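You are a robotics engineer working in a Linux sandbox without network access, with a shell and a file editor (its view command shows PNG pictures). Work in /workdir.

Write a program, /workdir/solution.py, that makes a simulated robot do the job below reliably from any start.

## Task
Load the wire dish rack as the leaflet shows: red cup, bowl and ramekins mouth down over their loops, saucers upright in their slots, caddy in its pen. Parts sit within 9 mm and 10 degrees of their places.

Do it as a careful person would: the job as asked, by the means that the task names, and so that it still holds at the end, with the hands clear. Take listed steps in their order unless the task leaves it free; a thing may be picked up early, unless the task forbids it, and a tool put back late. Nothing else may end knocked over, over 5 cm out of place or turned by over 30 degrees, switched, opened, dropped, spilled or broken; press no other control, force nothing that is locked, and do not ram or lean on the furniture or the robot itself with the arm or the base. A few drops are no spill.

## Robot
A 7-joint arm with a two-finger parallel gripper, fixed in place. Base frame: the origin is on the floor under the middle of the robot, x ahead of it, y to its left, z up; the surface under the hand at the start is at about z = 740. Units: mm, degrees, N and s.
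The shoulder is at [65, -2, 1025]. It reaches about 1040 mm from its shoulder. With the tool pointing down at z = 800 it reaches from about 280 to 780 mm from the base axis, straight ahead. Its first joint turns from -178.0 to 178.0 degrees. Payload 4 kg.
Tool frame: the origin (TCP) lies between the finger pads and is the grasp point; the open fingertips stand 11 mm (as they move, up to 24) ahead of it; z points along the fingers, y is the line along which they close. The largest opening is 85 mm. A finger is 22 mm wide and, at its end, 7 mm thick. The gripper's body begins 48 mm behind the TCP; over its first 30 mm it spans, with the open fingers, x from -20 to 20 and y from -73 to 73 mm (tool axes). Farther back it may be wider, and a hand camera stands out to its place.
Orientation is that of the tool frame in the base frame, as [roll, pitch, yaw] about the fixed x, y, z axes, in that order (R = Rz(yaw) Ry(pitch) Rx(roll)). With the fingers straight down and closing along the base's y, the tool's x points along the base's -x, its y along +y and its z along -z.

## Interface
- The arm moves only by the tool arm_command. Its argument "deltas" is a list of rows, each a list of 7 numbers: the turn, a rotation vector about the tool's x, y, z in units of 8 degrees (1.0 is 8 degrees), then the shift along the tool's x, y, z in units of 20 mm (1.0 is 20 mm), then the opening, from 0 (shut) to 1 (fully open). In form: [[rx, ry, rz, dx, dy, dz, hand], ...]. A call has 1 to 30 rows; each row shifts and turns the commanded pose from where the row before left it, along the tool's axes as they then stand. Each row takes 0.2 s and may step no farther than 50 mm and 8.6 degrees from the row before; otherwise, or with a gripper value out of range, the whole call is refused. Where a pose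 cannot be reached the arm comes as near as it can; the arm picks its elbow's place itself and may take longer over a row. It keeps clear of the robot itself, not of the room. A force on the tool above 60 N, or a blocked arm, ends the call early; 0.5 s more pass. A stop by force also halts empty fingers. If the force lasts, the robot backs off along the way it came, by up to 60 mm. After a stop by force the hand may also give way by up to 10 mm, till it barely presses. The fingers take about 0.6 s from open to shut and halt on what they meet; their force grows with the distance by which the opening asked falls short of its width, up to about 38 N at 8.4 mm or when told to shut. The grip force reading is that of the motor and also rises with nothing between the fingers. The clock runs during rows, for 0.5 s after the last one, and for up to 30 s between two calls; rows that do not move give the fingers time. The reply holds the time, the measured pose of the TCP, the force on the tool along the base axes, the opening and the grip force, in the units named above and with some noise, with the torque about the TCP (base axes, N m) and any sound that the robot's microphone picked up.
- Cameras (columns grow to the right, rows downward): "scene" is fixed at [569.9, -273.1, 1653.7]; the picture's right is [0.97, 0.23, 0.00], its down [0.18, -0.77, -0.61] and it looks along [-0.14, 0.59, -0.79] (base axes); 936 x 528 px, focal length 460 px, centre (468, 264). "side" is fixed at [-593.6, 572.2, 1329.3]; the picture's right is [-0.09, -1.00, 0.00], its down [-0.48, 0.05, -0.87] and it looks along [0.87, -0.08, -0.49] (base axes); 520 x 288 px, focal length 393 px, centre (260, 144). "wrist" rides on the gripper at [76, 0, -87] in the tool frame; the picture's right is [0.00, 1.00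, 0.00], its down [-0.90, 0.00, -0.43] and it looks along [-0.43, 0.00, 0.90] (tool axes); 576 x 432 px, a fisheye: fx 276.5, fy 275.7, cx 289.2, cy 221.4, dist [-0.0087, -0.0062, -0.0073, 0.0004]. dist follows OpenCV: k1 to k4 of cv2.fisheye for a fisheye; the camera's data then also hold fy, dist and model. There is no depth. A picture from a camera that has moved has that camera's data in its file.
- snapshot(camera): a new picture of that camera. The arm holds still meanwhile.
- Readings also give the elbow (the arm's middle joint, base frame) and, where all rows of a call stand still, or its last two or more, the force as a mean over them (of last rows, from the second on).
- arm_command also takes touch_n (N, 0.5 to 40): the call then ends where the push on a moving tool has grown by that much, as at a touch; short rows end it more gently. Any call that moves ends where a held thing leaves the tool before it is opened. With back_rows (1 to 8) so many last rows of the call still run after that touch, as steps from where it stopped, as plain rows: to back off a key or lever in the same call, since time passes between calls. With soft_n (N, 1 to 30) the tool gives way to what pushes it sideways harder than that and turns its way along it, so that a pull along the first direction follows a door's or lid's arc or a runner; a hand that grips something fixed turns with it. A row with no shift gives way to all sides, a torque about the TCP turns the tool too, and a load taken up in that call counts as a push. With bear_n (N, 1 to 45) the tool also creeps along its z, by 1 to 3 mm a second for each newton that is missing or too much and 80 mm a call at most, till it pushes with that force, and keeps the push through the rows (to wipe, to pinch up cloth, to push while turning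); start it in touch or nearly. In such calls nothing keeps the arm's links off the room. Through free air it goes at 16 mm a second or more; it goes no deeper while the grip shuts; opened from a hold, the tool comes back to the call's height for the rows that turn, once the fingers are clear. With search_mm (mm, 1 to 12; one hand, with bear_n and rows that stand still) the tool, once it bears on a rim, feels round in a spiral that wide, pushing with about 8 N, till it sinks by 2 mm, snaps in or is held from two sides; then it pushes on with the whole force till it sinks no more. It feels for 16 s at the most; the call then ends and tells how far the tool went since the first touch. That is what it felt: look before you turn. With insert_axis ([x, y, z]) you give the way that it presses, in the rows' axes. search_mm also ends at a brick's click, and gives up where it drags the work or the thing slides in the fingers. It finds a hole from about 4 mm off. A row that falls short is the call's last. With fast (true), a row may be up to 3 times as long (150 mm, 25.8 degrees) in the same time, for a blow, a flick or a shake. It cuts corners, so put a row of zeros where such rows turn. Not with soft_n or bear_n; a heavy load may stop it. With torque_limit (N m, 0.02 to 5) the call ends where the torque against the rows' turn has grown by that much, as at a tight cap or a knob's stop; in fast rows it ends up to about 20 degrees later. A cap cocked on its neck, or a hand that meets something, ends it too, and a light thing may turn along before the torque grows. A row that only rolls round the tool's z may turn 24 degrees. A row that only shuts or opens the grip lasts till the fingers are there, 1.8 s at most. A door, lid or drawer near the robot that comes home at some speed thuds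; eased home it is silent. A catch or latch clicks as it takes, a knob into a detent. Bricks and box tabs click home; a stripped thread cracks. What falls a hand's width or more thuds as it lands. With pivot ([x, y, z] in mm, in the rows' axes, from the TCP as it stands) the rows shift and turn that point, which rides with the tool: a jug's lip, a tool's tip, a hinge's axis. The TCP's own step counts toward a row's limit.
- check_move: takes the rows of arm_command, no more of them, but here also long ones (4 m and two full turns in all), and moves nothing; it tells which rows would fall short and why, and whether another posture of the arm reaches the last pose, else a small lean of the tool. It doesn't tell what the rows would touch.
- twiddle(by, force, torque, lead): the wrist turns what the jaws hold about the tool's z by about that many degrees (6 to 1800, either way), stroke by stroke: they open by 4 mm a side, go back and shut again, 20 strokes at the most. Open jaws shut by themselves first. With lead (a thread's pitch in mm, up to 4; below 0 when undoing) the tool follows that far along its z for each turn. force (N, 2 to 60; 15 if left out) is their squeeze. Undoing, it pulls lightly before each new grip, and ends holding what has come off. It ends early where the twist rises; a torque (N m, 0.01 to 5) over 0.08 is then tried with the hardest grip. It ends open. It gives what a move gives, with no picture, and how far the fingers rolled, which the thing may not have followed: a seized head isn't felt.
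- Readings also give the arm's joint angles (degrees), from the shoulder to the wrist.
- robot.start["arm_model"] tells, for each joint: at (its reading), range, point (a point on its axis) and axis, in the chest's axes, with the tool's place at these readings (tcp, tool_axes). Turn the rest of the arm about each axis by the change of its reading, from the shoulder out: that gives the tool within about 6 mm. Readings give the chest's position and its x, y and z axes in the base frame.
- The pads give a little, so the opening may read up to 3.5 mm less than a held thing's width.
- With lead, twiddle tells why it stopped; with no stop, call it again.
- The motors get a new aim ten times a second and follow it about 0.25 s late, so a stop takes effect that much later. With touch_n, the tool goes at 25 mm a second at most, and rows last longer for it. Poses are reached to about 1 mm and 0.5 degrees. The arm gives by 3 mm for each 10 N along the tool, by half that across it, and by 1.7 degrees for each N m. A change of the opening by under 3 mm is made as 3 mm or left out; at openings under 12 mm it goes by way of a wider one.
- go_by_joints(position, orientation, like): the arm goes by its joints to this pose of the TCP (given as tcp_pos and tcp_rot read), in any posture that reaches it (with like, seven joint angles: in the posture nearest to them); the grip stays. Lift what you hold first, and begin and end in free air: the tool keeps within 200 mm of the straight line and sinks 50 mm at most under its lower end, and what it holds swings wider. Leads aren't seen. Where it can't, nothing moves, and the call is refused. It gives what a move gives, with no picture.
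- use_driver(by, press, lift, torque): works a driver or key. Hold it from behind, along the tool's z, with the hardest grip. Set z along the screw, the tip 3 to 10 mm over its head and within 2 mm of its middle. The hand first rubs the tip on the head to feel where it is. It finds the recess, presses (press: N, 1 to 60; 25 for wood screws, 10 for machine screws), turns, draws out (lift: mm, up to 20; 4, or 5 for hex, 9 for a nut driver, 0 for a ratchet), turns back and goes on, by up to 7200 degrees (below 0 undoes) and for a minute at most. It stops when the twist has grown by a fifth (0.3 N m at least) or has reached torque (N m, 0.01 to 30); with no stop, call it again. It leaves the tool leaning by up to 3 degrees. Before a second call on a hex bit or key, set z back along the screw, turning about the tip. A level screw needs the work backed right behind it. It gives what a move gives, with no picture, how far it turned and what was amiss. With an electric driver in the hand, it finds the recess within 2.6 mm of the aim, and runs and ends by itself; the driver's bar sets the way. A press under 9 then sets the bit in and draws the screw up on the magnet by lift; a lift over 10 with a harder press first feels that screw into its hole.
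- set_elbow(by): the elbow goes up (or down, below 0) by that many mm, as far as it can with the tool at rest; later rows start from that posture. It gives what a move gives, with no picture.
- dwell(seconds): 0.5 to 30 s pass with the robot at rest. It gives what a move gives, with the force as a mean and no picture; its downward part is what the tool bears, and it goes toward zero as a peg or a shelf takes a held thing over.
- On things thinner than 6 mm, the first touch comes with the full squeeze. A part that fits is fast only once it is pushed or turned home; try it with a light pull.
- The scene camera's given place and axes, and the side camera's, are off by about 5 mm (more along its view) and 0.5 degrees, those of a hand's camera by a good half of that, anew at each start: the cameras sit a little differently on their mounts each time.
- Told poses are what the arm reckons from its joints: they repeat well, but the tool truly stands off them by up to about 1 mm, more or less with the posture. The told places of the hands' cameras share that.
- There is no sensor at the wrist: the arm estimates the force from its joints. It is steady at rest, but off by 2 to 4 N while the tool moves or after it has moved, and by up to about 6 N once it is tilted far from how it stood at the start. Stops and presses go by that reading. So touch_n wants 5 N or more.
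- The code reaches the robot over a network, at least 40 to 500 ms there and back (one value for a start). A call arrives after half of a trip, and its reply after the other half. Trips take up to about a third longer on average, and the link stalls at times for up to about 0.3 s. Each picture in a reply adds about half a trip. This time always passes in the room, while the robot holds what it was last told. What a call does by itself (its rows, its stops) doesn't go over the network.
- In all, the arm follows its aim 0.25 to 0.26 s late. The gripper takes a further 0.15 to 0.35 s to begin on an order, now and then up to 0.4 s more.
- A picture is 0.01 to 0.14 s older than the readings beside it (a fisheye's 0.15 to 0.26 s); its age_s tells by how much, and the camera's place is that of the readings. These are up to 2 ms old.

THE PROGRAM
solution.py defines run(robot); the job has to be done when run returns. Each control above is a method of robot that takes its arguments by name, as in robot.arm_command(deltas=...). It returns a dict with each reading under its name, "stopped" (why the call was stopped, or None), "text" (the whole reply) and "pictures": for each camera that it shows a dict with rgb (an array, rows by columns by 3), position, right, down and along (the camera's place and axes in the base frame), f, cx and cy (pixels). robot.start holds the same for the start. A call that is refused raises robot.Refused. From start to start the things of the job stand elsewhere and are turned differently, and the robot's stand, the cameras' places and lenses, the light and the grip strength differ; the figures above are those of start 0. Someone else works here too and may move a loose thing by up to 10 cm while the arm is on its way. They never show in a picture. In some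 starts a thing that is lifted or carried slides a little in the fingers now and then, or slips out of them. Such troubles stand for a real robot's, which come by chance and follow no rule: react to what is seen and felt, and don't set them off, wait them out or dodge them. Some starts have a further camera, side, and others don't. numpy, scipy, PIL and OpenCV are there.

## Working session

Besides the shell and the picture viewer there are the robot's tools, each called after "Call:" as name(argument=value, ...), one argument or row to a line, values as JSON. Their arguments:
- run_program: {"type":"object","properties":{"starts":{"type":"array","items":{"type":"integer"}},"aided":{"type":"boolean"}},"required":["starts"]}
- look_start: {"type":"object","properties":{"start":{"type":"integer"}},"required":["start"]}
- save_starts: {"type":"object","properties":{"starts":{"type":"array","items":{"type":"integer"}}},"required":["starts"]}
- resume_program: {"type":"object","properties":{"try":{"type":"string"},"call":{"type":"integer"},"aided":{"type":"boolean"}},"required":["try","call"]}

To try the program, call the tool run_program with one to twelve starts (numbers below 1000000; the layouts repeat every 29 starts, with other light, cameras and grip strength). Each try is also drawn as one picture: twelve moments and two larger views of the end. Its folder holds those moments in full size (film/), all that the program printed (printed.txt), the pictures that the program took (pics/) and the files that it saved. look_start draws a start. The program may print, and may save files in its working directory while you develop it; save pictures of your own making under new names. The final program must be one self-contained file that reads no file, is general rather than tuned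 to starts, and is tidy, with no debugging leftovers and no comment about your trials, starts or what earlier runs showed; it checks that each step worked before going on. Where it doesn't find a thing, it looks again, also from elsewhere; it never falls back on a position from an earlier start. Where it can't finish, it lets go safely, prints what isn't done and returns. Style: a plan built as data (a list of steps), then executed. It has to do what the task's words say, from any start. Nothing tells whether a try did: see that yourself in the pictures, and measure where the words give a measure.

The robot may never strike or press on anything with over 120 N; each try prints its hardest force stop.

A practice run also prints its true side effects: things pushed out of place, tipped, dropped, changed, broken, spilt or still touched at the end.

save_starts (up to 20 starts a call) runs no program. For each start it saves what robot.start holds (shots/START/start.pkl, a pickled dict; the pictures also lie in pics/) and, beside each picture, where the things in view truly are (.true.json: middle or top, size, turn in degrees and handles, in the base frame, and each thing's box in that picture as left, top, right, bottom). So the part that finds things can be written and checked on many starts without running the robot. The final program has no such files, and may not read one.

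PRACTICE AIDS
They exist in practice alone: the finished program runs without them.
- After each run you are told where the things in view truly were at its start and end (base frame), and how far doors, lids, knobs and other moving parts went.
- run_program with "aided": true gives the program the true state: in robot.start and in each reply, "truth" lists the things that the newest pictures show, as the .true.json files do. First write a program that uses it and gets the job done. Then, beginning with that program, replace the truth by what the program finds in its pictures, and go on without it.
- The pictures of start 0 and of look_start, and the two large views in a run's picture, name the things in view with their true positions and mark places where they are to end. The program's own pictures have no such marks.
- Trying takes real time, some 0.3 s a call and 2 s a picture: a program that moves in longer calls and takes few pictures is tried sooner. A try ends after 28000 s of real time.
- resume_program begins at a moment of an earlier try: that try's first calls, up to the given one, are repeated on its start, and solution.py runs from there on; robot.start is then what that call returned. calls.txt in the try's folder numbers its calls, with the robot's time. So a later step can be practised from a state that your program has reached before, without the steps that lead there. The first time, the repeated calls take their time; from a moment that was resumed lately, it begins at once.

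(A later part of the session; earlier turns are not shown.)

```bash
cd /workdir && ls && wc -l src/*.py dev/*.py && cat mk.sh && cat src/10_geometry.py src/20_shapes.py
```

```text
camlib.py
col.py
dev
devlib.py
dry.py
fitprof.py
fitrack.py
maps.py
mk.sh
mont.py
o.txt
o1.txt
o2.txt
pics
runs
shots
solution.py
src
start0
summ.py
sweep.py
t1.py
t2.py
t3.py
t4.py
t5.py
t6.py
t7.py
t_chain.py
t_fit.py
top.py
v
   87 src/10_geometry.py
  245 src/20_shapes.py
  211 src/30_view.py
   77 src/40_chain.py
  159 src/50_plan.py
   65 src/60_arm.py
  151 src/65_find.py
  108 src/70_scene.py
   62 src/75_steps.py
  383 src/80_job.py
   41 dev/base.py
   29 dev/ex1.py
   55 dev/ex2.py
  109 dev/ex3.py
   25 dev/ex4.py
   69 dev/hook.py
 1876 total
cat src/*.py dev/hook.py > solution.py
import copy
import itertools
import math
from dataclasses import dataclass, field

import cv2
import numpy as np
from scipy.spatial.transform import Rotation

# ---------------------------------------------------------------- geometry

X, Y, Z = np.eye(3)


def unit(v):
    v = np.asarray(v, float)
    return v / (np.linalg.norm(v, axis=-1, keepdims=True) + 1e-12)


def pose(R=None, p=(0, 0, 0)):
    T = np.eye(4)
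    if R is not None:
        T[:3, :3] = R
    T[:3, 3] = p
    return T


def shift(x, y, z):
    return pose(None, (x, y, z))


def raised(T, mm):
    return shift(0, 0, mm) @ T


def turn(axis, degrees):
    return pose(Rotation.from_rotvec(unit(axis) * math.radians(degrees)).as_matrix())


def inverse(T):
    return pose(T[:3, :3].T, -T[:3, :3].T @ T[:3, 3])


def apply(T, points):
    """Points (n, 3) carried by one pose or by a stack of poses."""
    return points @ np.swapaxes(T[..., :3, :3], -1, -2) + T[..., None, :3, 3]


def angle(a, b):
    return math.degrees(math.acos(np.clip(unit(a) @ unit(b), -1, 1)))


def heading(v):
    return math.degrees(math.atan2(v[1], v[0]))


def swing(a, b):
    """The shortest turn that takes direction a to direction b."""
    axis = np.cross(a, b)
    if np.linalg.norm(axis) < 1e-9:
        axis = np.cross(a, X if abs(unit(a)[0]) < 0.9 else Y)
    return turn(axis, angle(a, b))


def rotvec(A, B):
    """The turn from pose A to pose B, in A's axes (radians)."""
    return Rotation.from_matrix(A[:3, :3].T @ B[:3, :3]).as_rotvec()


def between(A, B, mm, degrees, fewest=1):
    """Poses from A (left out) to B in even steps no longer than the given ones."""
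    w, d = rotvec(A, B), B[:3, 3] - A[:3, 3]
    n = max(1, fewest, math.ceil(np.linalg.norm(d) / mm), math.ceil(math.degrees(np.linalg.norm(w)) / degrees))
    s = np.arange(1, n + 1)[:, None] / n
    out = np.tile(np.eye(4), (n, 1, 1))
    out[:, :3, :3] = A[:3, :3] @ Rotation.from_rotvec(s * w).as_matrix()
    out[:, :3, 3] = A[:3, 3] + s * d
    return out


def corners(lo, hi):
    return np.array([[x, y, z] for x in (lo[0], hi[0]) for y in (lo[1], hi[1]) for z in (lo[2], hi[2])], float)


def tool_pose(reading):
    return pose(Rotation.from_euler('xyz', reading['tcp_rot'], degrees=True).as_matrix(), reading['tcp_pos'])


# ---------------------------------------------------------------- shapes (mm)

TABLE_Z = 740.0
TABLE_HALF = np.array([600.0, 350.0])


def circle(radius, count):
    t = np.arange(count) * 2 * np.pi / count
    return radius * np.c_[np.cos(t), np.sin(t)]


def join(across, along):
    """The distance to a body from the distances to its side and to its ends; below 0 inside."""
    return np.hypot(np.maximum(across, 0), np.maximum(along, 0)) + np.minimum(np.maximum(across, along), 0)


class Lathe:
    """A round dish: the origin is the middle of its base, z points to its mouth."""

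    colour = 'red'

    def __init__(self, name, profile):
        self.name = name
        self.profile = np.array(profile, float)
        self.radius, self.height = self.profile.max(0)
        outline = np.vstack([[0, 0], self.profile, [0, self.height]])
        sides = np.diff(outline, axis=0)
        normals = unit(sides[:, ::-1] * [1, -1])
        wall, rings = [], []
        for k in range(1, len(sides)):
            count = round(np.linalg.norm(sides[k]) / 3) if k < len(sides) - 1 else 0
            wall += [[*(outline[k] + sides[k] * (i + 0.5) / count), *normals[k]] for i in range(count)]
            if sides[k - 1, 0] * sides[k, 1] > sides[k - 1, 1] * sides[k, 0]:
                steps = np.linspace(0, 2 * np.pi, int(outline[k, 0] * 2), endpoint=False)
                rings += [[*outline[k], *normals[k - 1], *normals[k], t] for t in steps]
        self.wall, self.rings = np.array(wall), np.array(rings)
        self.hull = self.ring_points(np.unique(np.r_[self.profile[:, 1], np.arange(0, self.height, 12)]), 24, 0)
        self.core = self.ring_points(np.linspace(3, self.height - 3, 5), 8, 4)

    def radius_at(self, h):
        return np.interp(h, self.profile[:, 1], self.profile[:, 0])

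    def ring_points(self, heights, count, inset):
        return np.vstack([np.c_[circle(self.radius_at(h) - inset, count), np.full(count, h)] for h in heights])

    def distance(self, P):
        """About how far points (own axes) lie outside the filled dish; below 0 inside."""
        across = (np.hypot(P[..., 0], P[..., 1]) - self.radius_at(P[..., 2])) * 0.9
        return join(across, np.maximum(-P[..., 2], P[..., 2] - self.height))

    def contour(self, eye):
        """Points of the outline as seen from the eye, and their outward normals (own axes)."""
        def spin(r, h, t):
            return np.c_[r * np.cos(t), r * np.sin(t), h]

        r, h, nr, nh = self.wall.T
        c = (r - nh * (eye[2] - h) / nr) / (math.hypot(*eye[:2]) + 1e-9)
        r, h, nr, nh = np.tile(self.wall[abs(c) < 1], (2, 1)).T
        t = np.arccos(c[abs(c) < 1])
        t = math.atan2(eye[1], eye[0]) + np.r_[t, -t]
        P, N = spin(r, h, t), spin(nr, nh, t)
        r, h, ar, ah, br, bh, t = self.rings.T
        Q, A, B = spin(r, h, t), spin(ar, ah, t), spin(br, bh, t)
        a, b = ((eye - Q) * A).sum(1), ((eye - Q) * B).sum(1)
        P = np.vstack([P, Q[a * b < 0]])
        N = np.vstack([N, unit(A * abs(b)[:, None] + B * abs(a)[:, None])[a * b < 0]])
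        rays = (P + N)[:, None] + unit(P - eye)[:, None] * np.linspace(-130, 130, 53)[:, None]
        clear = self.distance(rays).min(1) > -0.5
        return P[clear], N[clear]


def rounded_box(half, radius, z):
    """The corners of a level outline that is a rectangle with rounded corners."""
    t = np.radians([90 * k + a for k in range(4) for a in (0, 30, 60, 90)])
    signs = np.repeat([[1, 1], [-1, 1], [-1, -1], [1, -1]], 4, axis=0)
    return np.c_[signs * np.subtract(half, radius) + radius * np.c_[np.cos(t), np.sin(t)], np.full(16, z)]


def dotted(a, b):
    return np.linspace(a, b, 2 * max(1, round(math.dist(a, b) / 2.5)) + 1)[1::2]


class Mouth:
    """The inner edge of the caddy's rim, which shows as the border of a dark patch."""

    colour = 'dark'

    def __init__(self, outline):
        rows = np.array([[*p, *unit(np.cross(b - a, Z))] for a, b in zip(outline, np.roll(outline, -1, axis=0))
                         for p in dotted(a, b) if abs(p[1]) > 7])
        self.points, self.normals = rows[:, :3], rows[:, 3:]

    def contour(self, eye):
        return self.points, unit(np.cross(np.cross(self.normals, Z), self.points - eye))


class Crate:
    """The caddy: a tapered box, long along y, with a tab across its middle."""

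    name, colour = 'caddy', 'slate'
    rim, height, tab, radius = 74.5, 98.0, 25.0, 57.0

    def __init__(self):
        low, high = rounded_box((25.7, 47), 5, 0), rounded_box((28, 50.2), 5, self.rim)
        sides = unit(np.cross(np.roll(low, -1, axis=0) - low, high - low))
        edges = []
        for k in range(len(low)):
            for a, b, normals in ((low[k - 1], low[k], (-Z, sides[k - 1])), (high[k - 1], high[k], (Z, sides[k - 1])),
                                  (low[k], high[k], (sides[k - 1], sides[k]))):
                edges += [[*p, *normals[0], *normals[1]] for p in dotted(a, b)]
        self.edges = np.array(edges)
        self.aspects = (self, Mouth(rounded_box((25, 47.2), 4, self.rim)))
        self.hull = np.vstack([low, high, self.edges[::9, :3], corners((-self.tab, -2, 90), (self.tab, 2, self.height))])
        self.core = np.array([[x, y, z] for x in (-20, 20) for y in (-40, -14, 14, 40) for z in (6, 36, 66)], float)

    def distance(self, P):
        return np.minimum(box_distance(P, (-28, -50, 0), (28, 50, self.rim)),
                          box_distance(P, (-self.tab, -2, 0), (self.tab, 2, self.height)))

    def contour(self, eye):
        P, A, B = self.edges[:, :3], self.edges[:, 3:6], self.edges[:, 6:]
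        a, b = ((eye - P) * A).sum(1), ((eye - P) * B).sum(1)
        return P[a * b < 0], unit(A * abs(b)[:, None] + B * abs(a)[:, None])[a * b < 0]


def box_distance(P, lo, hi):
    d = np.maximum(np.subtract(lo, P), P - np.asarray(hi))
    return np.linalg.norm(np.maximum(d, 0), axis=-1) + np.minimum(d.max(-1), 0)


class Rack:
    """The rack: x runs from the cup's end to the caddy's, y toward the slots, z up from the table."""

    name, colour = 'rack', 'wire'
    floor, rim, height = 12.0, 42.0, 84.0
    dividers = (-32.0, 1.6, 33.1, 66.8)
    loops = ((-103, -48, 46, 37.5, 25.5), (-125, 73, 82, 19, 15.5), (25, -75, 33.5, 15.3, 12), (115, -75, 33.5, 15.3, 12))
    blocks = [((-183, -128, 0), (183, 128, 12)),
              ((-183, -128, 0), (183, -122, 45)), ((-183, 122, 0), (183, 128, 45)),
              ((-183, -128, 0), (-177, 128, 45)), ((177, -128, 0), (183, 128, 45)),
              ((-34, -13, 0), (69, 117, 82)), ((99, -4, 0), (167, 108, 38))]
    blocks += [((x - r, y - r, 0), (x + r, y + r, z + 2)) for x, y, z, r, _ in loops]
    hull = corners((-183, -128, 0), (183, 128, height))

    def __init__(self, *groups):
        """Only the named groups of wires are looked for in pictures."""
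        wires = [('floor', (14 * k, -110, 10), (14 * k, 110, 10), 1.8) for k in range(-12, 13)]
        wires += [('floor', (-170, y, 6.5), (170, y, 6.5), 1.8) for y in (-69, -23, 23, 69)]
        wires += [('rim', (-168, y, self.rim), (168, y, self.rim), 3) for y in (-125, 125)]
        wires += [('rim', (x, -112, self.rim), (x, 112, self.rim), 3) for x in (-180, 180)]
        wires += [('fittings', (x, 0, 80), (x, 104, 80), 2) for x in self.dividers]
        wires += [('fittings', (x, 8, 35.5), (x, 98, 35.5), 2) for x in (101.3, 164.6)]
        wires += [('fittings', (108, y, 35.5), (158, y, 35.5), 2) for y in (-1.7, 106)]
        for x, y, z, _, r in self.loops:
            wires += [('fittings', (x - r + 3, y - s * (r - 3), z), (x + r - 3, y + s * (r - 3), z), 2) for s in (-1, 1)]
        rows = np.array([[*p, *unit(np.subtract(b, a)), radius] for group, a, b, radius in wires if group in groups
                         for p in np.linspace(a, b, int(math.dist(a, b) / (12 if group == 'floor' else 4)))])
        self.points, self.tangents, self.radii = rows[:, :3], rows[:, 3:6], rows[:, 6]

    def distance(self, P):
        return np.min([box_distance(P, lo, hi) for lo, hi in self.blocks], axis=0)

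    def contour(self, eye):
        return self.points, unit(np.cross(self.tangents, self.points - eye))


class Prism:
    """An upright convex prism that is only to be kept clear of; its broad side toward the robot may lean back."""

    name = 'obstacle'

    def __init__(self, points, low, high, lean=0.0):
        outline = cv2.convexHull(np.asarray(points, np.float32))[:, 0].astype(float)
        sides = (np.roll(outline, -1, axis=0) - outline)[:, ::-1] * [1, -1]
        self.normals = np.vstack([unit(sides), circle(1, 16)])
        self.limits = (outline @ self.normals.T).max(0)
        self.leans = lean * np.maximum(0, self.normals @ unit(sides[(sides @ outline.mean(0)).argmin()]))
        self.low, self.high = low, high
        self.hull = np.array([[*p, z] for p in outline for z in (low, high)])

    def distance(self, P):
        up = np.clip(P[..., 2:], self.low, self.high) - self.low
        across = ((P[..., :2] @ self.normals.T - self.limits + up * self.leans) / np.hypot(1, self.leans)).max(-1)
        return join(across, np.maximum(self.low - P[..., 2], P[..., 2] - self.high))


@dataclass(eq=False)
class Thing:
    shape: object
    T: np.ndarray

    @property
    def middle(self):
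        return apply(self.T, np.array([[0, 0, self.shape.height / 2]]))[0]


def resting(shape, lie):
    """A shape's pose as it rests at the origin: mouth 'up', mouth 'down', or on its 'side' with its x upward."""
    if lie == 'side':
        (r0, h0), (r1, h1) = shape.profile[[1, -2]]
        R = turn(Y, math.degrees(math.atan2(r1 - r0, h1 - h0)) - 90)
    else:
        R = turn(Y, 180 if lie == 'down' else 0)
    return shift(-R[0, 2] * shape.height / 2, 0, -apply(R, shape.hull)[:, 2].min()) @ R


def lie_of(T):
    return 'up' if T[2, 2] > 0.7 else 'down' if T[2, 2] < -0.7 else 'side'


SAUCER = Lathe('saucer', [(24, 0), (26, 3), (41, 7), (51.5, 15.5), (55, 22), (56.8, 24), (56.5, 26)])
CUP = Lathe('cup', [(27, 0), (30.5, 3), (31.8, 12), (33, 50), (35.2, 141), (35.6, 146)])
BOWL = Lathe('bowl', [(26, 0), (29.3, 3), (30.3, 12), (33.2, 22), (36.8, 33), (56.5, 75), (62.9, 86), (63.2, 89)])
RAMEKIN = Lathe('ramekin', [(22.5, 0), (25.7, 3), (27.8, 33), (28.9, 38), (28.5, 42)])
CADDY = Crate()
RACK, RACK_TOP = Rack('floor', 'rim', 'fittings'), Rack('rim', 'fittings')
RACK_RIM, RACK_FITTINGS = Rack('rim'), Rack('fittings')
MAST = np.array([-55.0, 180.0])
STAND = [Thing(Prism(MAST + circle(radius, 16), low, high), np.eye(4)) for radius, low, high in ((28, 700, 1400), (85, 1400, 1600))]


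def finger_lead(opening):
    """How much farther the fingertips stand out at this opening than when fully open."""
    return math.sqrt(57.15 ** 2 - (opening / 2 - 4.9) ** 2) - 43.0


def hand_balls(opening):
    """The hand and wrist as balls (x, y, z, radius) in the tool's axes."""
    y, z, shut = opening / 2, finger_lead(opening), 1 - opening / 85
    finger = [(x, y + 3.5, z + k, 3.5) for x in (-7.5, 0, 7.5) for k in (7.5, -1, -10, -20)]
    finger += [(x, y + k, z + 10, 1) for x in (-9.5, 9.5) for k in (1, 6)]
    finger += [(0, y + 7, z + k, 7.5) for k in (-1, -10, -20)]
    finger += [(x, y + k, z - 34, 9) for x in (-6, 6) for k in (8, 22)]
    finger += [(x, *p, 8) for x in (-12, 12) for p in np.linspace((y + 8, z - 35), (13, -76), 4)[:3]]
    knuckle = (63 - 10 * shut ** 2, -85 + 21 * shut)
    finger += [(x, *p, 9.5) for x in (-5, 5) for p in np.linspace((y + 23, z - 38), knuckle, 4)[1:]]
    finger = np.array(finger)
    body = [(0, k, -64, 17) for k in (-11, 11)] + [(0, k, -80, 20) for k in (-22, 0, 22)]
    body += [(26 * math.cos(t), 26 * math.sin(t), -110, 12) for t in np.arange(8) * math.pi / 4]
    body += [(77, 0, -98, 19), (48, 0, -113, 8)] + [(x, k, -150, 14) for x in (48, 63) for k in (-33, -11, 11, 33)]
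    body += [(-41, k, h, 13) for k in (-6, 6) for h in (-91, -107)]
    body += [(0, 0, h, 39) for h in (-135, -165, -200, -235)] + [(0, 0, h, 52) for h in (-275, -310)]
    return np.vstack([finger, finger * [1, -1, 1, 1], body])
```

```bash
cd /workdir && cat src/75_steps.py src/80_job.py
```

```text
# ---------------------------------------------------------------- the plan

def grip(radius, height, slant, back, roll=0, skew=0):
    """The tool's pose in a part's axes, aimed at a point from the mouth's side (slant 0) or the base's (180)."""
    return shift(radius, 0, height) @ turn(Y, 180 + slant) @ turn(X, skew) @ turn(Z, roll) @ shift(0, 0, -back)


@dataclass(eq=False)
class Way:
    """A way to hold a part: its grips, the fingers' opening round it and on it, and how it can then be laid down."""

    grips: list
    opening: float
    width: float
    lie: str


# The first way of each part takes it to its seat; the later ones turn it over toward that, a quarter at a time.
WAYS = {
    SAUCER: [Way([grip(55.5, 25, 40, 11 + abs(skew) / 12, roll, skew) for skew in (0, -28, 28) for roll in (90, -90)], 17, 4, 'up')],
    CADDY: [Way([grip(0, 95, 0, 0)], 30, 4, 'up')],
    CUP: [Way([grip(0, 10, 180, 0)], 85, 64, 'down'),
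          Way([grip(0, 22, 135, 3)], 85, 65, 'down'),
          Way([grip(0, 124, 45, 3)], 85, 70, 'side')],
    BOWL: [Way([grip(0, -2, 180, 0)], 85, 62, 'down'),
           Way([grip(0, 12, 128, 8)], 85, 66, 'down'),
           Way([grip(61.5, 88, 28, 0, roll) for roll in (90, -90)], 28, 4, 'side')],
    RAMEKIN: [Way([grip(0, 6, 180, 0)], 72, 54, 'down'),
              Way([grip(0, 16, 138, 6)], 76, 56, 'down'),
              Way([grip(0, 27, 48, 6)], 76, 57, 'side')],
}


@dataclass(eq=False)
class Step:
    """A part and its seat in the rack's axes."""

    name: str
    shape: object
    seat: np.ndarray


def slot(x):
    """A saucer on its rim, its hollow side toward the cup."""
    return shift(x, 52, 68.5) @ turn(Y, -90) @ shift(0, 0, -SAUCER.height / 2)


def over_loop(shape, loop):
    return shift(*RACK.loops[loop][:2], RACK.floor) @ resting(shape, 'down')


PLAN = [
    Step('first saucer', SAUCER, slot(50)),
    Step('second saucer', SAUCER, slot(-15.3)),
    Step('caddy', CADDY, shift(133, 52, RACK.floor)),
    Step('cup', CUP, over_loop(CUP, 1)),
    Step('bowl', BOWL, over_loop(BOWL, 0)),
    Step('first ramekin', RAMEKIN, over_loop(RAMEKIN, 2)),
    Step('second ramekin', RAMEKIN, over_loop(RAMEKIN, 3)),
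]


# ---------------------------------------------------------------- carrying it out

DOWN = turn(X, 180)
OVER_PARTS = 175.0
IN_HAND = [8, 2, 8, 0.06, 0.22, 0.06]


def spins(degrees):
    return np.array([turn(Z, a) for a in degrees])


def likenesses(shape, T, G):
    """The poses that look the same as T and let a grip come from above, and how much less each is liked."""
    sites = T @ spins(range(0, 360, 180 if shape is CADDY else 6))
    dip = -(sites @ G)[:, 2, 2]
    return sites[dip > 0.3], 10 * (dip.max() - dip[dip > 0.3])


def backed(G, mm):
    return G @ shift(0, 0, -mm)


def take_option(way, G, sites, costs):
    """Down from over all parts, in along the fingers, and up with the part."""
    lift = OVER_PARTS - bottom(carried(sites[0] @ backed(G, 60), hand_balls(way.opening)))
    return Option([(backed(G, 60), max(0, lift)), (backed(G, 60), 0), (G, 0), (G, 50)], way.opening, sites, costs)


class Loader:
    """Carries out the plan's steps, one pick and put at a time."""

    def __init__(self, robot):
        self.arm = Arm(robot)
        self.planner = Planner(self.arm.chain)
        self.scene = Scene(find_table([self.arm.view(*item) for item in robot.start['pictures'].items()]))
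        self.held, self.way, self.grip = None, None, None
        self.around = None

    # -- moving

    def hand(self):
        balls = hand_balls(np.clip(self.arm.opening, 0, 85))
        return np.vstack([balls, load_balls(self.held.shape, self.grip)]) if self.held else balls

    def check_hold(self, stopped=None):
        if self.held and ('left the tool' in (stopped or '') or self.arm.opening < max(0.8, self.way.width - 12)):
            part, self.held = self.held, None
            part.T = self.arm.T @ inverse(self.grip)
            raise Trouble(f'the {part.shape.name} slipped out of the fingers')

    def feel(self, *poses, **limits):
        """Straight moves that may end early; tells why they did."""
        stopped = self.arm.move(*poses, **limits)
        self.check_hold(stopped)
        return stopped

    def move(self, *poses, **limits):
        stopped = self.feel(*poses, **limits)
        if stopped:
            raise Trouble(stopped)

    def reach(self, options, *but):
        """Goes to the start of the best option to which there is a route; returns that choice, or None."""
        things = self.scene.things(self.held)
        for choice in self.planner.rank(options, self.scene.things(self.held, *but), self.arm.q)[:40]:
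            route = self.planner.route(self.arm.q, choice.q, self.hand(), things, 0 if self.held else OVER_PARTS)
            if route:
                for q in route:
                    stopped = self.arm.travel(q)
                    self.check_hold(stopped)
                    if stopped:
                        raise Trouble(stopped)
                return choice
        return None

    def rise(self, height):
        """Goes straight up till the hand and its load are this far over the table."""
        lift = height - bottom(carried(self.arm.T, self.hand()))
        if lift > 3:
            self.feel(raised(self.arm.T, lift))

    # -- looking

    def views_from(self, poses):
        """Pictures from these poses, or from the nearest that are clear."""
        offsets = np.vstack([corners((-30, -30, 0), (30, 30, 60)), np.outer((0, 40, 80, 130), Z)])
        views = []
        for T in poses:
            sites = np.array([shift(*d) @ T for d in offsets])
            if self.reach([Option([(np.eye(4), 0)], self.arm.opening, sites, np.linalg.norm(offsets, axis=1) / 20)]):
                views.append(self.arm.look())
        if not views:
            raise Trouble('there is no clear way to a lookout')
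        return views

    def sweep(self):
        middle = heading(self.scene.table[:3, 3])
        headings = sorted(middle + np.array([-48, -16, 16, 48]), reverse=bool(heading(self.arm.T[:3, 3]) > middle))
        return self.views_from(turn(Z, a) @ shift(520, 0, 1120) @ turn(Z, 90) @ DOWN for a in headings)

    def circle_rack(self, low):
        x, y = self.scene.rack.T[:2, 3]
        return self.views_from(shift(x, y, TABLE_Z + height) @ turn(Z, heading((x, y)) + yaw) @ DOWN
                               for yaw, height in ((90, low), (0, 220), (-90, low)))

    def first_survey(self):
        """Finds everything, and how the wrist camera sits, from a sweep over the table and from close over the rack."""
        scene = self.scene
        scene.clutter = [Thing(Prism(scene.spots(0, 50)[:, :2], TABLE_Z, TABLE_Z + 275), np.eye(4))]
        views = self.sweep()
        fixed = [self.arm.look(name) for name in self.arm.cameras if name != 'wrist']
        scene.table = refine_table(find_table(views + fixed), views)
        scene.rack = Thing(RACK, find_rack(views, scene.table))
        scene.find_loose(views, [])
        scene.clutter = find_clutter(views, fixed, scene.table, scene.parts + [scene.rack])
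        both, rim = views + self.circle_rack(140), Thing(RACK_RIM, scene.rack.T)
        calibrate(scene.parts, both, (14, 10, 7, 5))
        calibrate(scene.parts + [rim], both, (10, 8, 6, 4, 3))
        scene.rack.T = turn_rack(rim.T, both)
        calibrate(scene.parts + [scene.rack], both, (4, 3, 2, 2))
        if not scene.follow_rack(both):
            raise Trouble('the rack was not found')
        self.arm.cameras['wrist'].slack = 1.0
        scene.find_loose(both, [])
        scene.clutter = find_clutter(views, fixed, scene.table, scene.parts + [scene.rack])

    def survey(self):
        """Finds everything anew."""
        scene = self.scene
        self.arm.fingers(85)
        self.rise(330)
        if self.arm.cameras['wrist'].slack > 1:
            return self.first_survey()
        views = self.sweep()
        if not scene.follow_rack(views):
            T = find_rack(views, scene.table)
            scene.move_rack(T if T[:3, 0] @ scene.rack.T[:3, 0] > 0 else T @ turn(Z, 180))
        close = self.circle_rack(220)
        if not scene.follow_rack(close):
            raise Trouble('the rack was not found')
        scene.find_loose(views + close, [p for p in scene.parts if scene.in_rack(p) and scene.confirm(p, close)])

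    def look(self, target=None, rack=False):
        """Brings up to date what a new picture shows nearby; tells how far anything had moved."""
        scene, view = self.scene, self.arm.look()
        if self.held:
            self.measure_grip(view)
        before = scene.rack.T
        if rack and not scene.follow_rack([view], self.held):
            raise Trouble('the rack is not where it was')
        near = [p for p in scene.parts if p is not self.held and p is not target and not scene.in_rack(p)
                and np.linalg.norm(p.middle - view.eye) < 450]
        moves = [scene.follow(part, view, part is target) for part in [target] * bool(target) + near]
        return max(moves + [sum(apart(CADDY, before, scene.rack.T))])

    def measure_grip(self, view):
        """Finds how the held part sits in the fingers now."""
        part, tool = self.held, self.arm.T
        part.T = tool @ inverse(self.grip)
        found = refit(part.shape, part.T, [self.scene.unhidden(view, part)], IN_HAND, tool)
        if found.visible > 0.15 and found.support > 0.5:
            part.T, self.grip = found.T, inverse(found.T) @ tool

    # -- picking up

    def take_options(self, part, way, step):
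        options = []
        for G in way.grips:
            sites, costs = likenesses(part.shape, part.T, G)
            costs += angle(G[:3, 2], way.grips[0][:3, 2]) / 10
            if len(sites) and len(way.grips) > 1 and way is WAYS[part.shape][0]:
                later = self.planner.rank([self.seat_option(step, G)], self.scene.things(part), self.arm.q)
                costs += later[0].cost if later else 20
            if len(sites):
                options.append(take_option(way, G, sites, costs))
        return options

    def approach(self, part, step):
        """Brings the open hand round the part, looking on the way; returns the way and the grip."""
        for _ in range(5):
            for way in WAYS[part.shape]:
                choice = self.reach(self.take_options(part, way, step), part)
                if choice:
                    break
            else:
                raise Trouble(f'there is no clear way to the {part.shape.name}')
            part.T, G = choice.site, choice.option.path[-1][0]
            if self.look(part) < 12:
                self.move(part.T @ backed(G, 60), opening=way.opening)
                if self.look(part) < 12:
                    self.move(part.T @ G, mm=8, touch_n=10)
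                    return way, G
                self.rise(OVER_PARTS)
        raise Trouble(f'the {part.shape.name} does not keep still')

    def pick(self, part, step):
        """Takes the part and lifts it."""
        if self.around:
            (way, G), self.around = self.around, None
            self.move(part.T @ G, opening=way.opening)
        else:
            way, G = self.approach(part, step)
        moved = self.look(part)
        if moved > 20:
            raise Trouble(f'the {part.shape.name} moved from between the fingers')
        if moved > 2:
            self.move(part.T @ G)
        self.arm.fingers(0)
        if abs(self.arm.opening - way.width) > 8 or self.arm.opening < 0.8:
            raise Trouble(f'the fingers missed the {part.shape.name}')
        self.held, self.way, self.grip = part, way, inverse(part.T) @ self.arm.T
        self.move(raised(self.arm.T, 90 if self.scene.in_rack(part) else 50), mm=15)
        self.look()

    # -- putting down

    def lower(self, goal, heights):
        """Sets the held part down at the goal by touch, stopping at these heights to see how it is held."""
        part = self.held
        for offset in ((0, 0), (0, 0), (3, 0), (-3, 0), (0, 3), (0, -3)):
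            aim = shift(*self.scene.rack.T[:3, :2] @ offset) @ goal
            now = part.middle[2] - Thing(part.shape, goal).middle[2]
            self.move(raised(aim @ self.grip, min(now, heights[0])), mm=15)
            for height in [h for h in heights if h < min(now, heights[0]) - 5] + [-1.5]:
                touched = self.feel(raised(aim @ self.grip, height), mm=4 if height > 0 else 3, touch_n=7)
                self.look()
                if touched:
                    break
            mm, degrees = apart(part.shape, part.T, goal)
            if mm < 5.5 and degrees < 7:
                return
            self.move(raised(self.arm.T, 15), mm=10)
            self.look()
        raise Trouble(f'the {part.shape.name} does not come down in its place')

    def release(self):
        self.arm.fingers(self.arm.opening + 6, self.way.opening)
        self.held = None

    def lay_option(self, after, caged):
        """The free spots of the table at which the held part can be laid down and taken the next way."""
        part, scene, N = self.held, self.scene, after.grips[0]
        spots = scene.spots(part.shape.radius + 50, 30)
        spots = spots[gaps(np.c_[spots + 10 * Z, np.zeros(len(spots))], scene.things(part), 200) > part.shape.radius + 15]
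        poses = spins(range(0, 360, 20)) @ resting(part.shape, self.way.lie)
        sites = np.concatenate([shift(*spot) @ poses for spot in spots])
        costs = np.linalg.norm(sites[:, :2, 3] - part.middle[:2], axis=1) / 200
        margin = np.c_[part.shape.hull, np.full(len(part.shape.hull), 20)]
        path = [(self.grip, 45), (self.grip, 0)]
        if caged:
            return Option(path + [(N, 0), (N, 50)], max(self.way.opening, after.opening), sites, costs, margin)
        if after is not self.way:
            takes = self.planner.rank([take_option(after, N, sites, costs)], scene.things(part), self.arm.q, len(sites) * 3)
            takes = {take.site.tobytes(): take for take in reversed(takes)}.values()
            sites, costs = np.reshape([take.site for take in takes], (-1, 4, 4)), np.array([take.cost for take in takes])
        return Option(path + [(backed(self.grip, 45), 0), (backed(self.grip, 45), 80)], self.way.opening, sites, costs, margin)

    def lay(self, stay=True):
        """Lays the held part on the table; if it can, the open hand stays round it so that it cannot roll off."""
        part, ways = self.held, WAYS[self.held.shape]
        after = ways[0] if self.way.lie == ways[0].lie else ways[1]
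        caged = stay and self.way.width > 20
        for _ in range(4):
            choice = self.reach([self.lay_option(after, caged)])
            if not choice:
                raise Trouble(f'there is no room to lay the {part.shape.name} down')
            if self.look() < 12:
                break
        self.lower(choice.site, (22,))
        self.release()
        part.T = choice.site
        self.look(part)
        if caged:
            self.around = (after, after.grips[0])
        else:
            self.move(backed(self.arm.T, 45))

    def seat_option(self, step, G):
        sites, costs = likenesses(step.shape, self.scene.rack.T @ step.seat, G)
        return Option([(G, 90), (G, 0), (backed(G, 30), 0), (backed(G, 30), 60)], WAYS[step.shape][0].opening, sites, costs)

    def seat(self, step):
        """Puts the held part into its seat in the rack."""
        part, rack = self.held, self.scene.rack
        for _ in range(4):
            choice = self.reach([self.seat_option(step, self.grip)])
            if not choice:
                raise Trouble(f'there is no clear way to the seat of the {step.name}')
            seat = inverse(rack.T) @ choice.site
            if self.look(rack=True) < 12:
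                break
        self.lower(rack.T @ seat, (82, 32))
        self.release()
        self.move(backed(self.arm.T, 30), mm=10)
        self.move(raised(self.arm.T, 60))
        self.look(part)

    # -- the steps

    def sitter(self, step):
        """The part that sits in the step's seat, or None."""
        for part in self.scene.parts:
            if part.shape is step.shape and part is not self.held:
                mm, degrees = apart(part.shape, part.T, self.scene.rack.T @ step.seat)
                if mm < 7.5 and degrees < 8.5:
                    return part
        return None

    def advance(self, step):
        """One pick and put toward the step's end."""
        seated = [self.sitter(other) for other in PLAN]
        free = [p for p in self.scene.parts if p.shape is step.shape and p not in seated]
        if not free:
            raise Trouble(f'the {step.name} was not found')
        goal = self.arm.T if self.around else self.scene.rack.T @ step.seat
        self.pick(min(free, key=lambda p: np.linalg.norm(p.middle - goal[:3, 3])), step)
        if self.way is WAYS[step.shape][0]:
            self.seat(step)
        else:
            self.lay()

    def get_clear(self):
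        """Lays down what is held, and takes the open hand up and away."""
        self.around = None
        if self.held:
            self.rise(110 if self.scene.in_rack(self.held) else 30)
            self.look()
            self.lay(stay=False)
        else:
            self.arm.fingers(max(self.arm.opening, self.way.opening if self.way else 85))
            self.feel(backed(self.arm.T, 35), mm=10)
        self.rise(OVER_PARTS)

    def recover(self, trouble):
        print(f'Looking again: {trouble}')
        for _ in range(3):
            try:
                self.get_clear()
                return self.survey()
            except Trouble as further:
                print(f'Looking again: {further}')

    def load(self, step):
        troubles = 0
        for _ in range(14):
            if self.sitter(step) or troubles > 3:
                return
            try:
                self.advance(step)
            except Trouble as trouble:
                troubles += 1
                self.recover(trouble)

    def inspect(self):
        """Looks the rack over from three sides."""
        try:
            views = self.circle_rack(220)
            if not self.scene.follow_rack(views):
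                raise Trouble('the rack is not where it was')
            for part in self.scene.parts:
                if self.scene.in_rack(part) and not self.scene.confirm(part, views):
                    raise Trouble(f'the {part.shape.name} is not where it was in the rack')
        except Trouble as trouble:
            self.recover(trouble)


def run(robot):
    loader = Loader(robot)
    try:
        loader.survey()
    except Trouble as trouble:
        loader.recover(trouble)
    for _ in range(2):
        for step in PLAN:
            loader.load(step)
        loader.inspect()
        left = [step.name for step in PLAN if not loader.sitter(step)]
        if not left:
            break
    loader.rise(300)
    print('Not done: ' + ', '.join(left) if left else 'The rack is loaded.')
```

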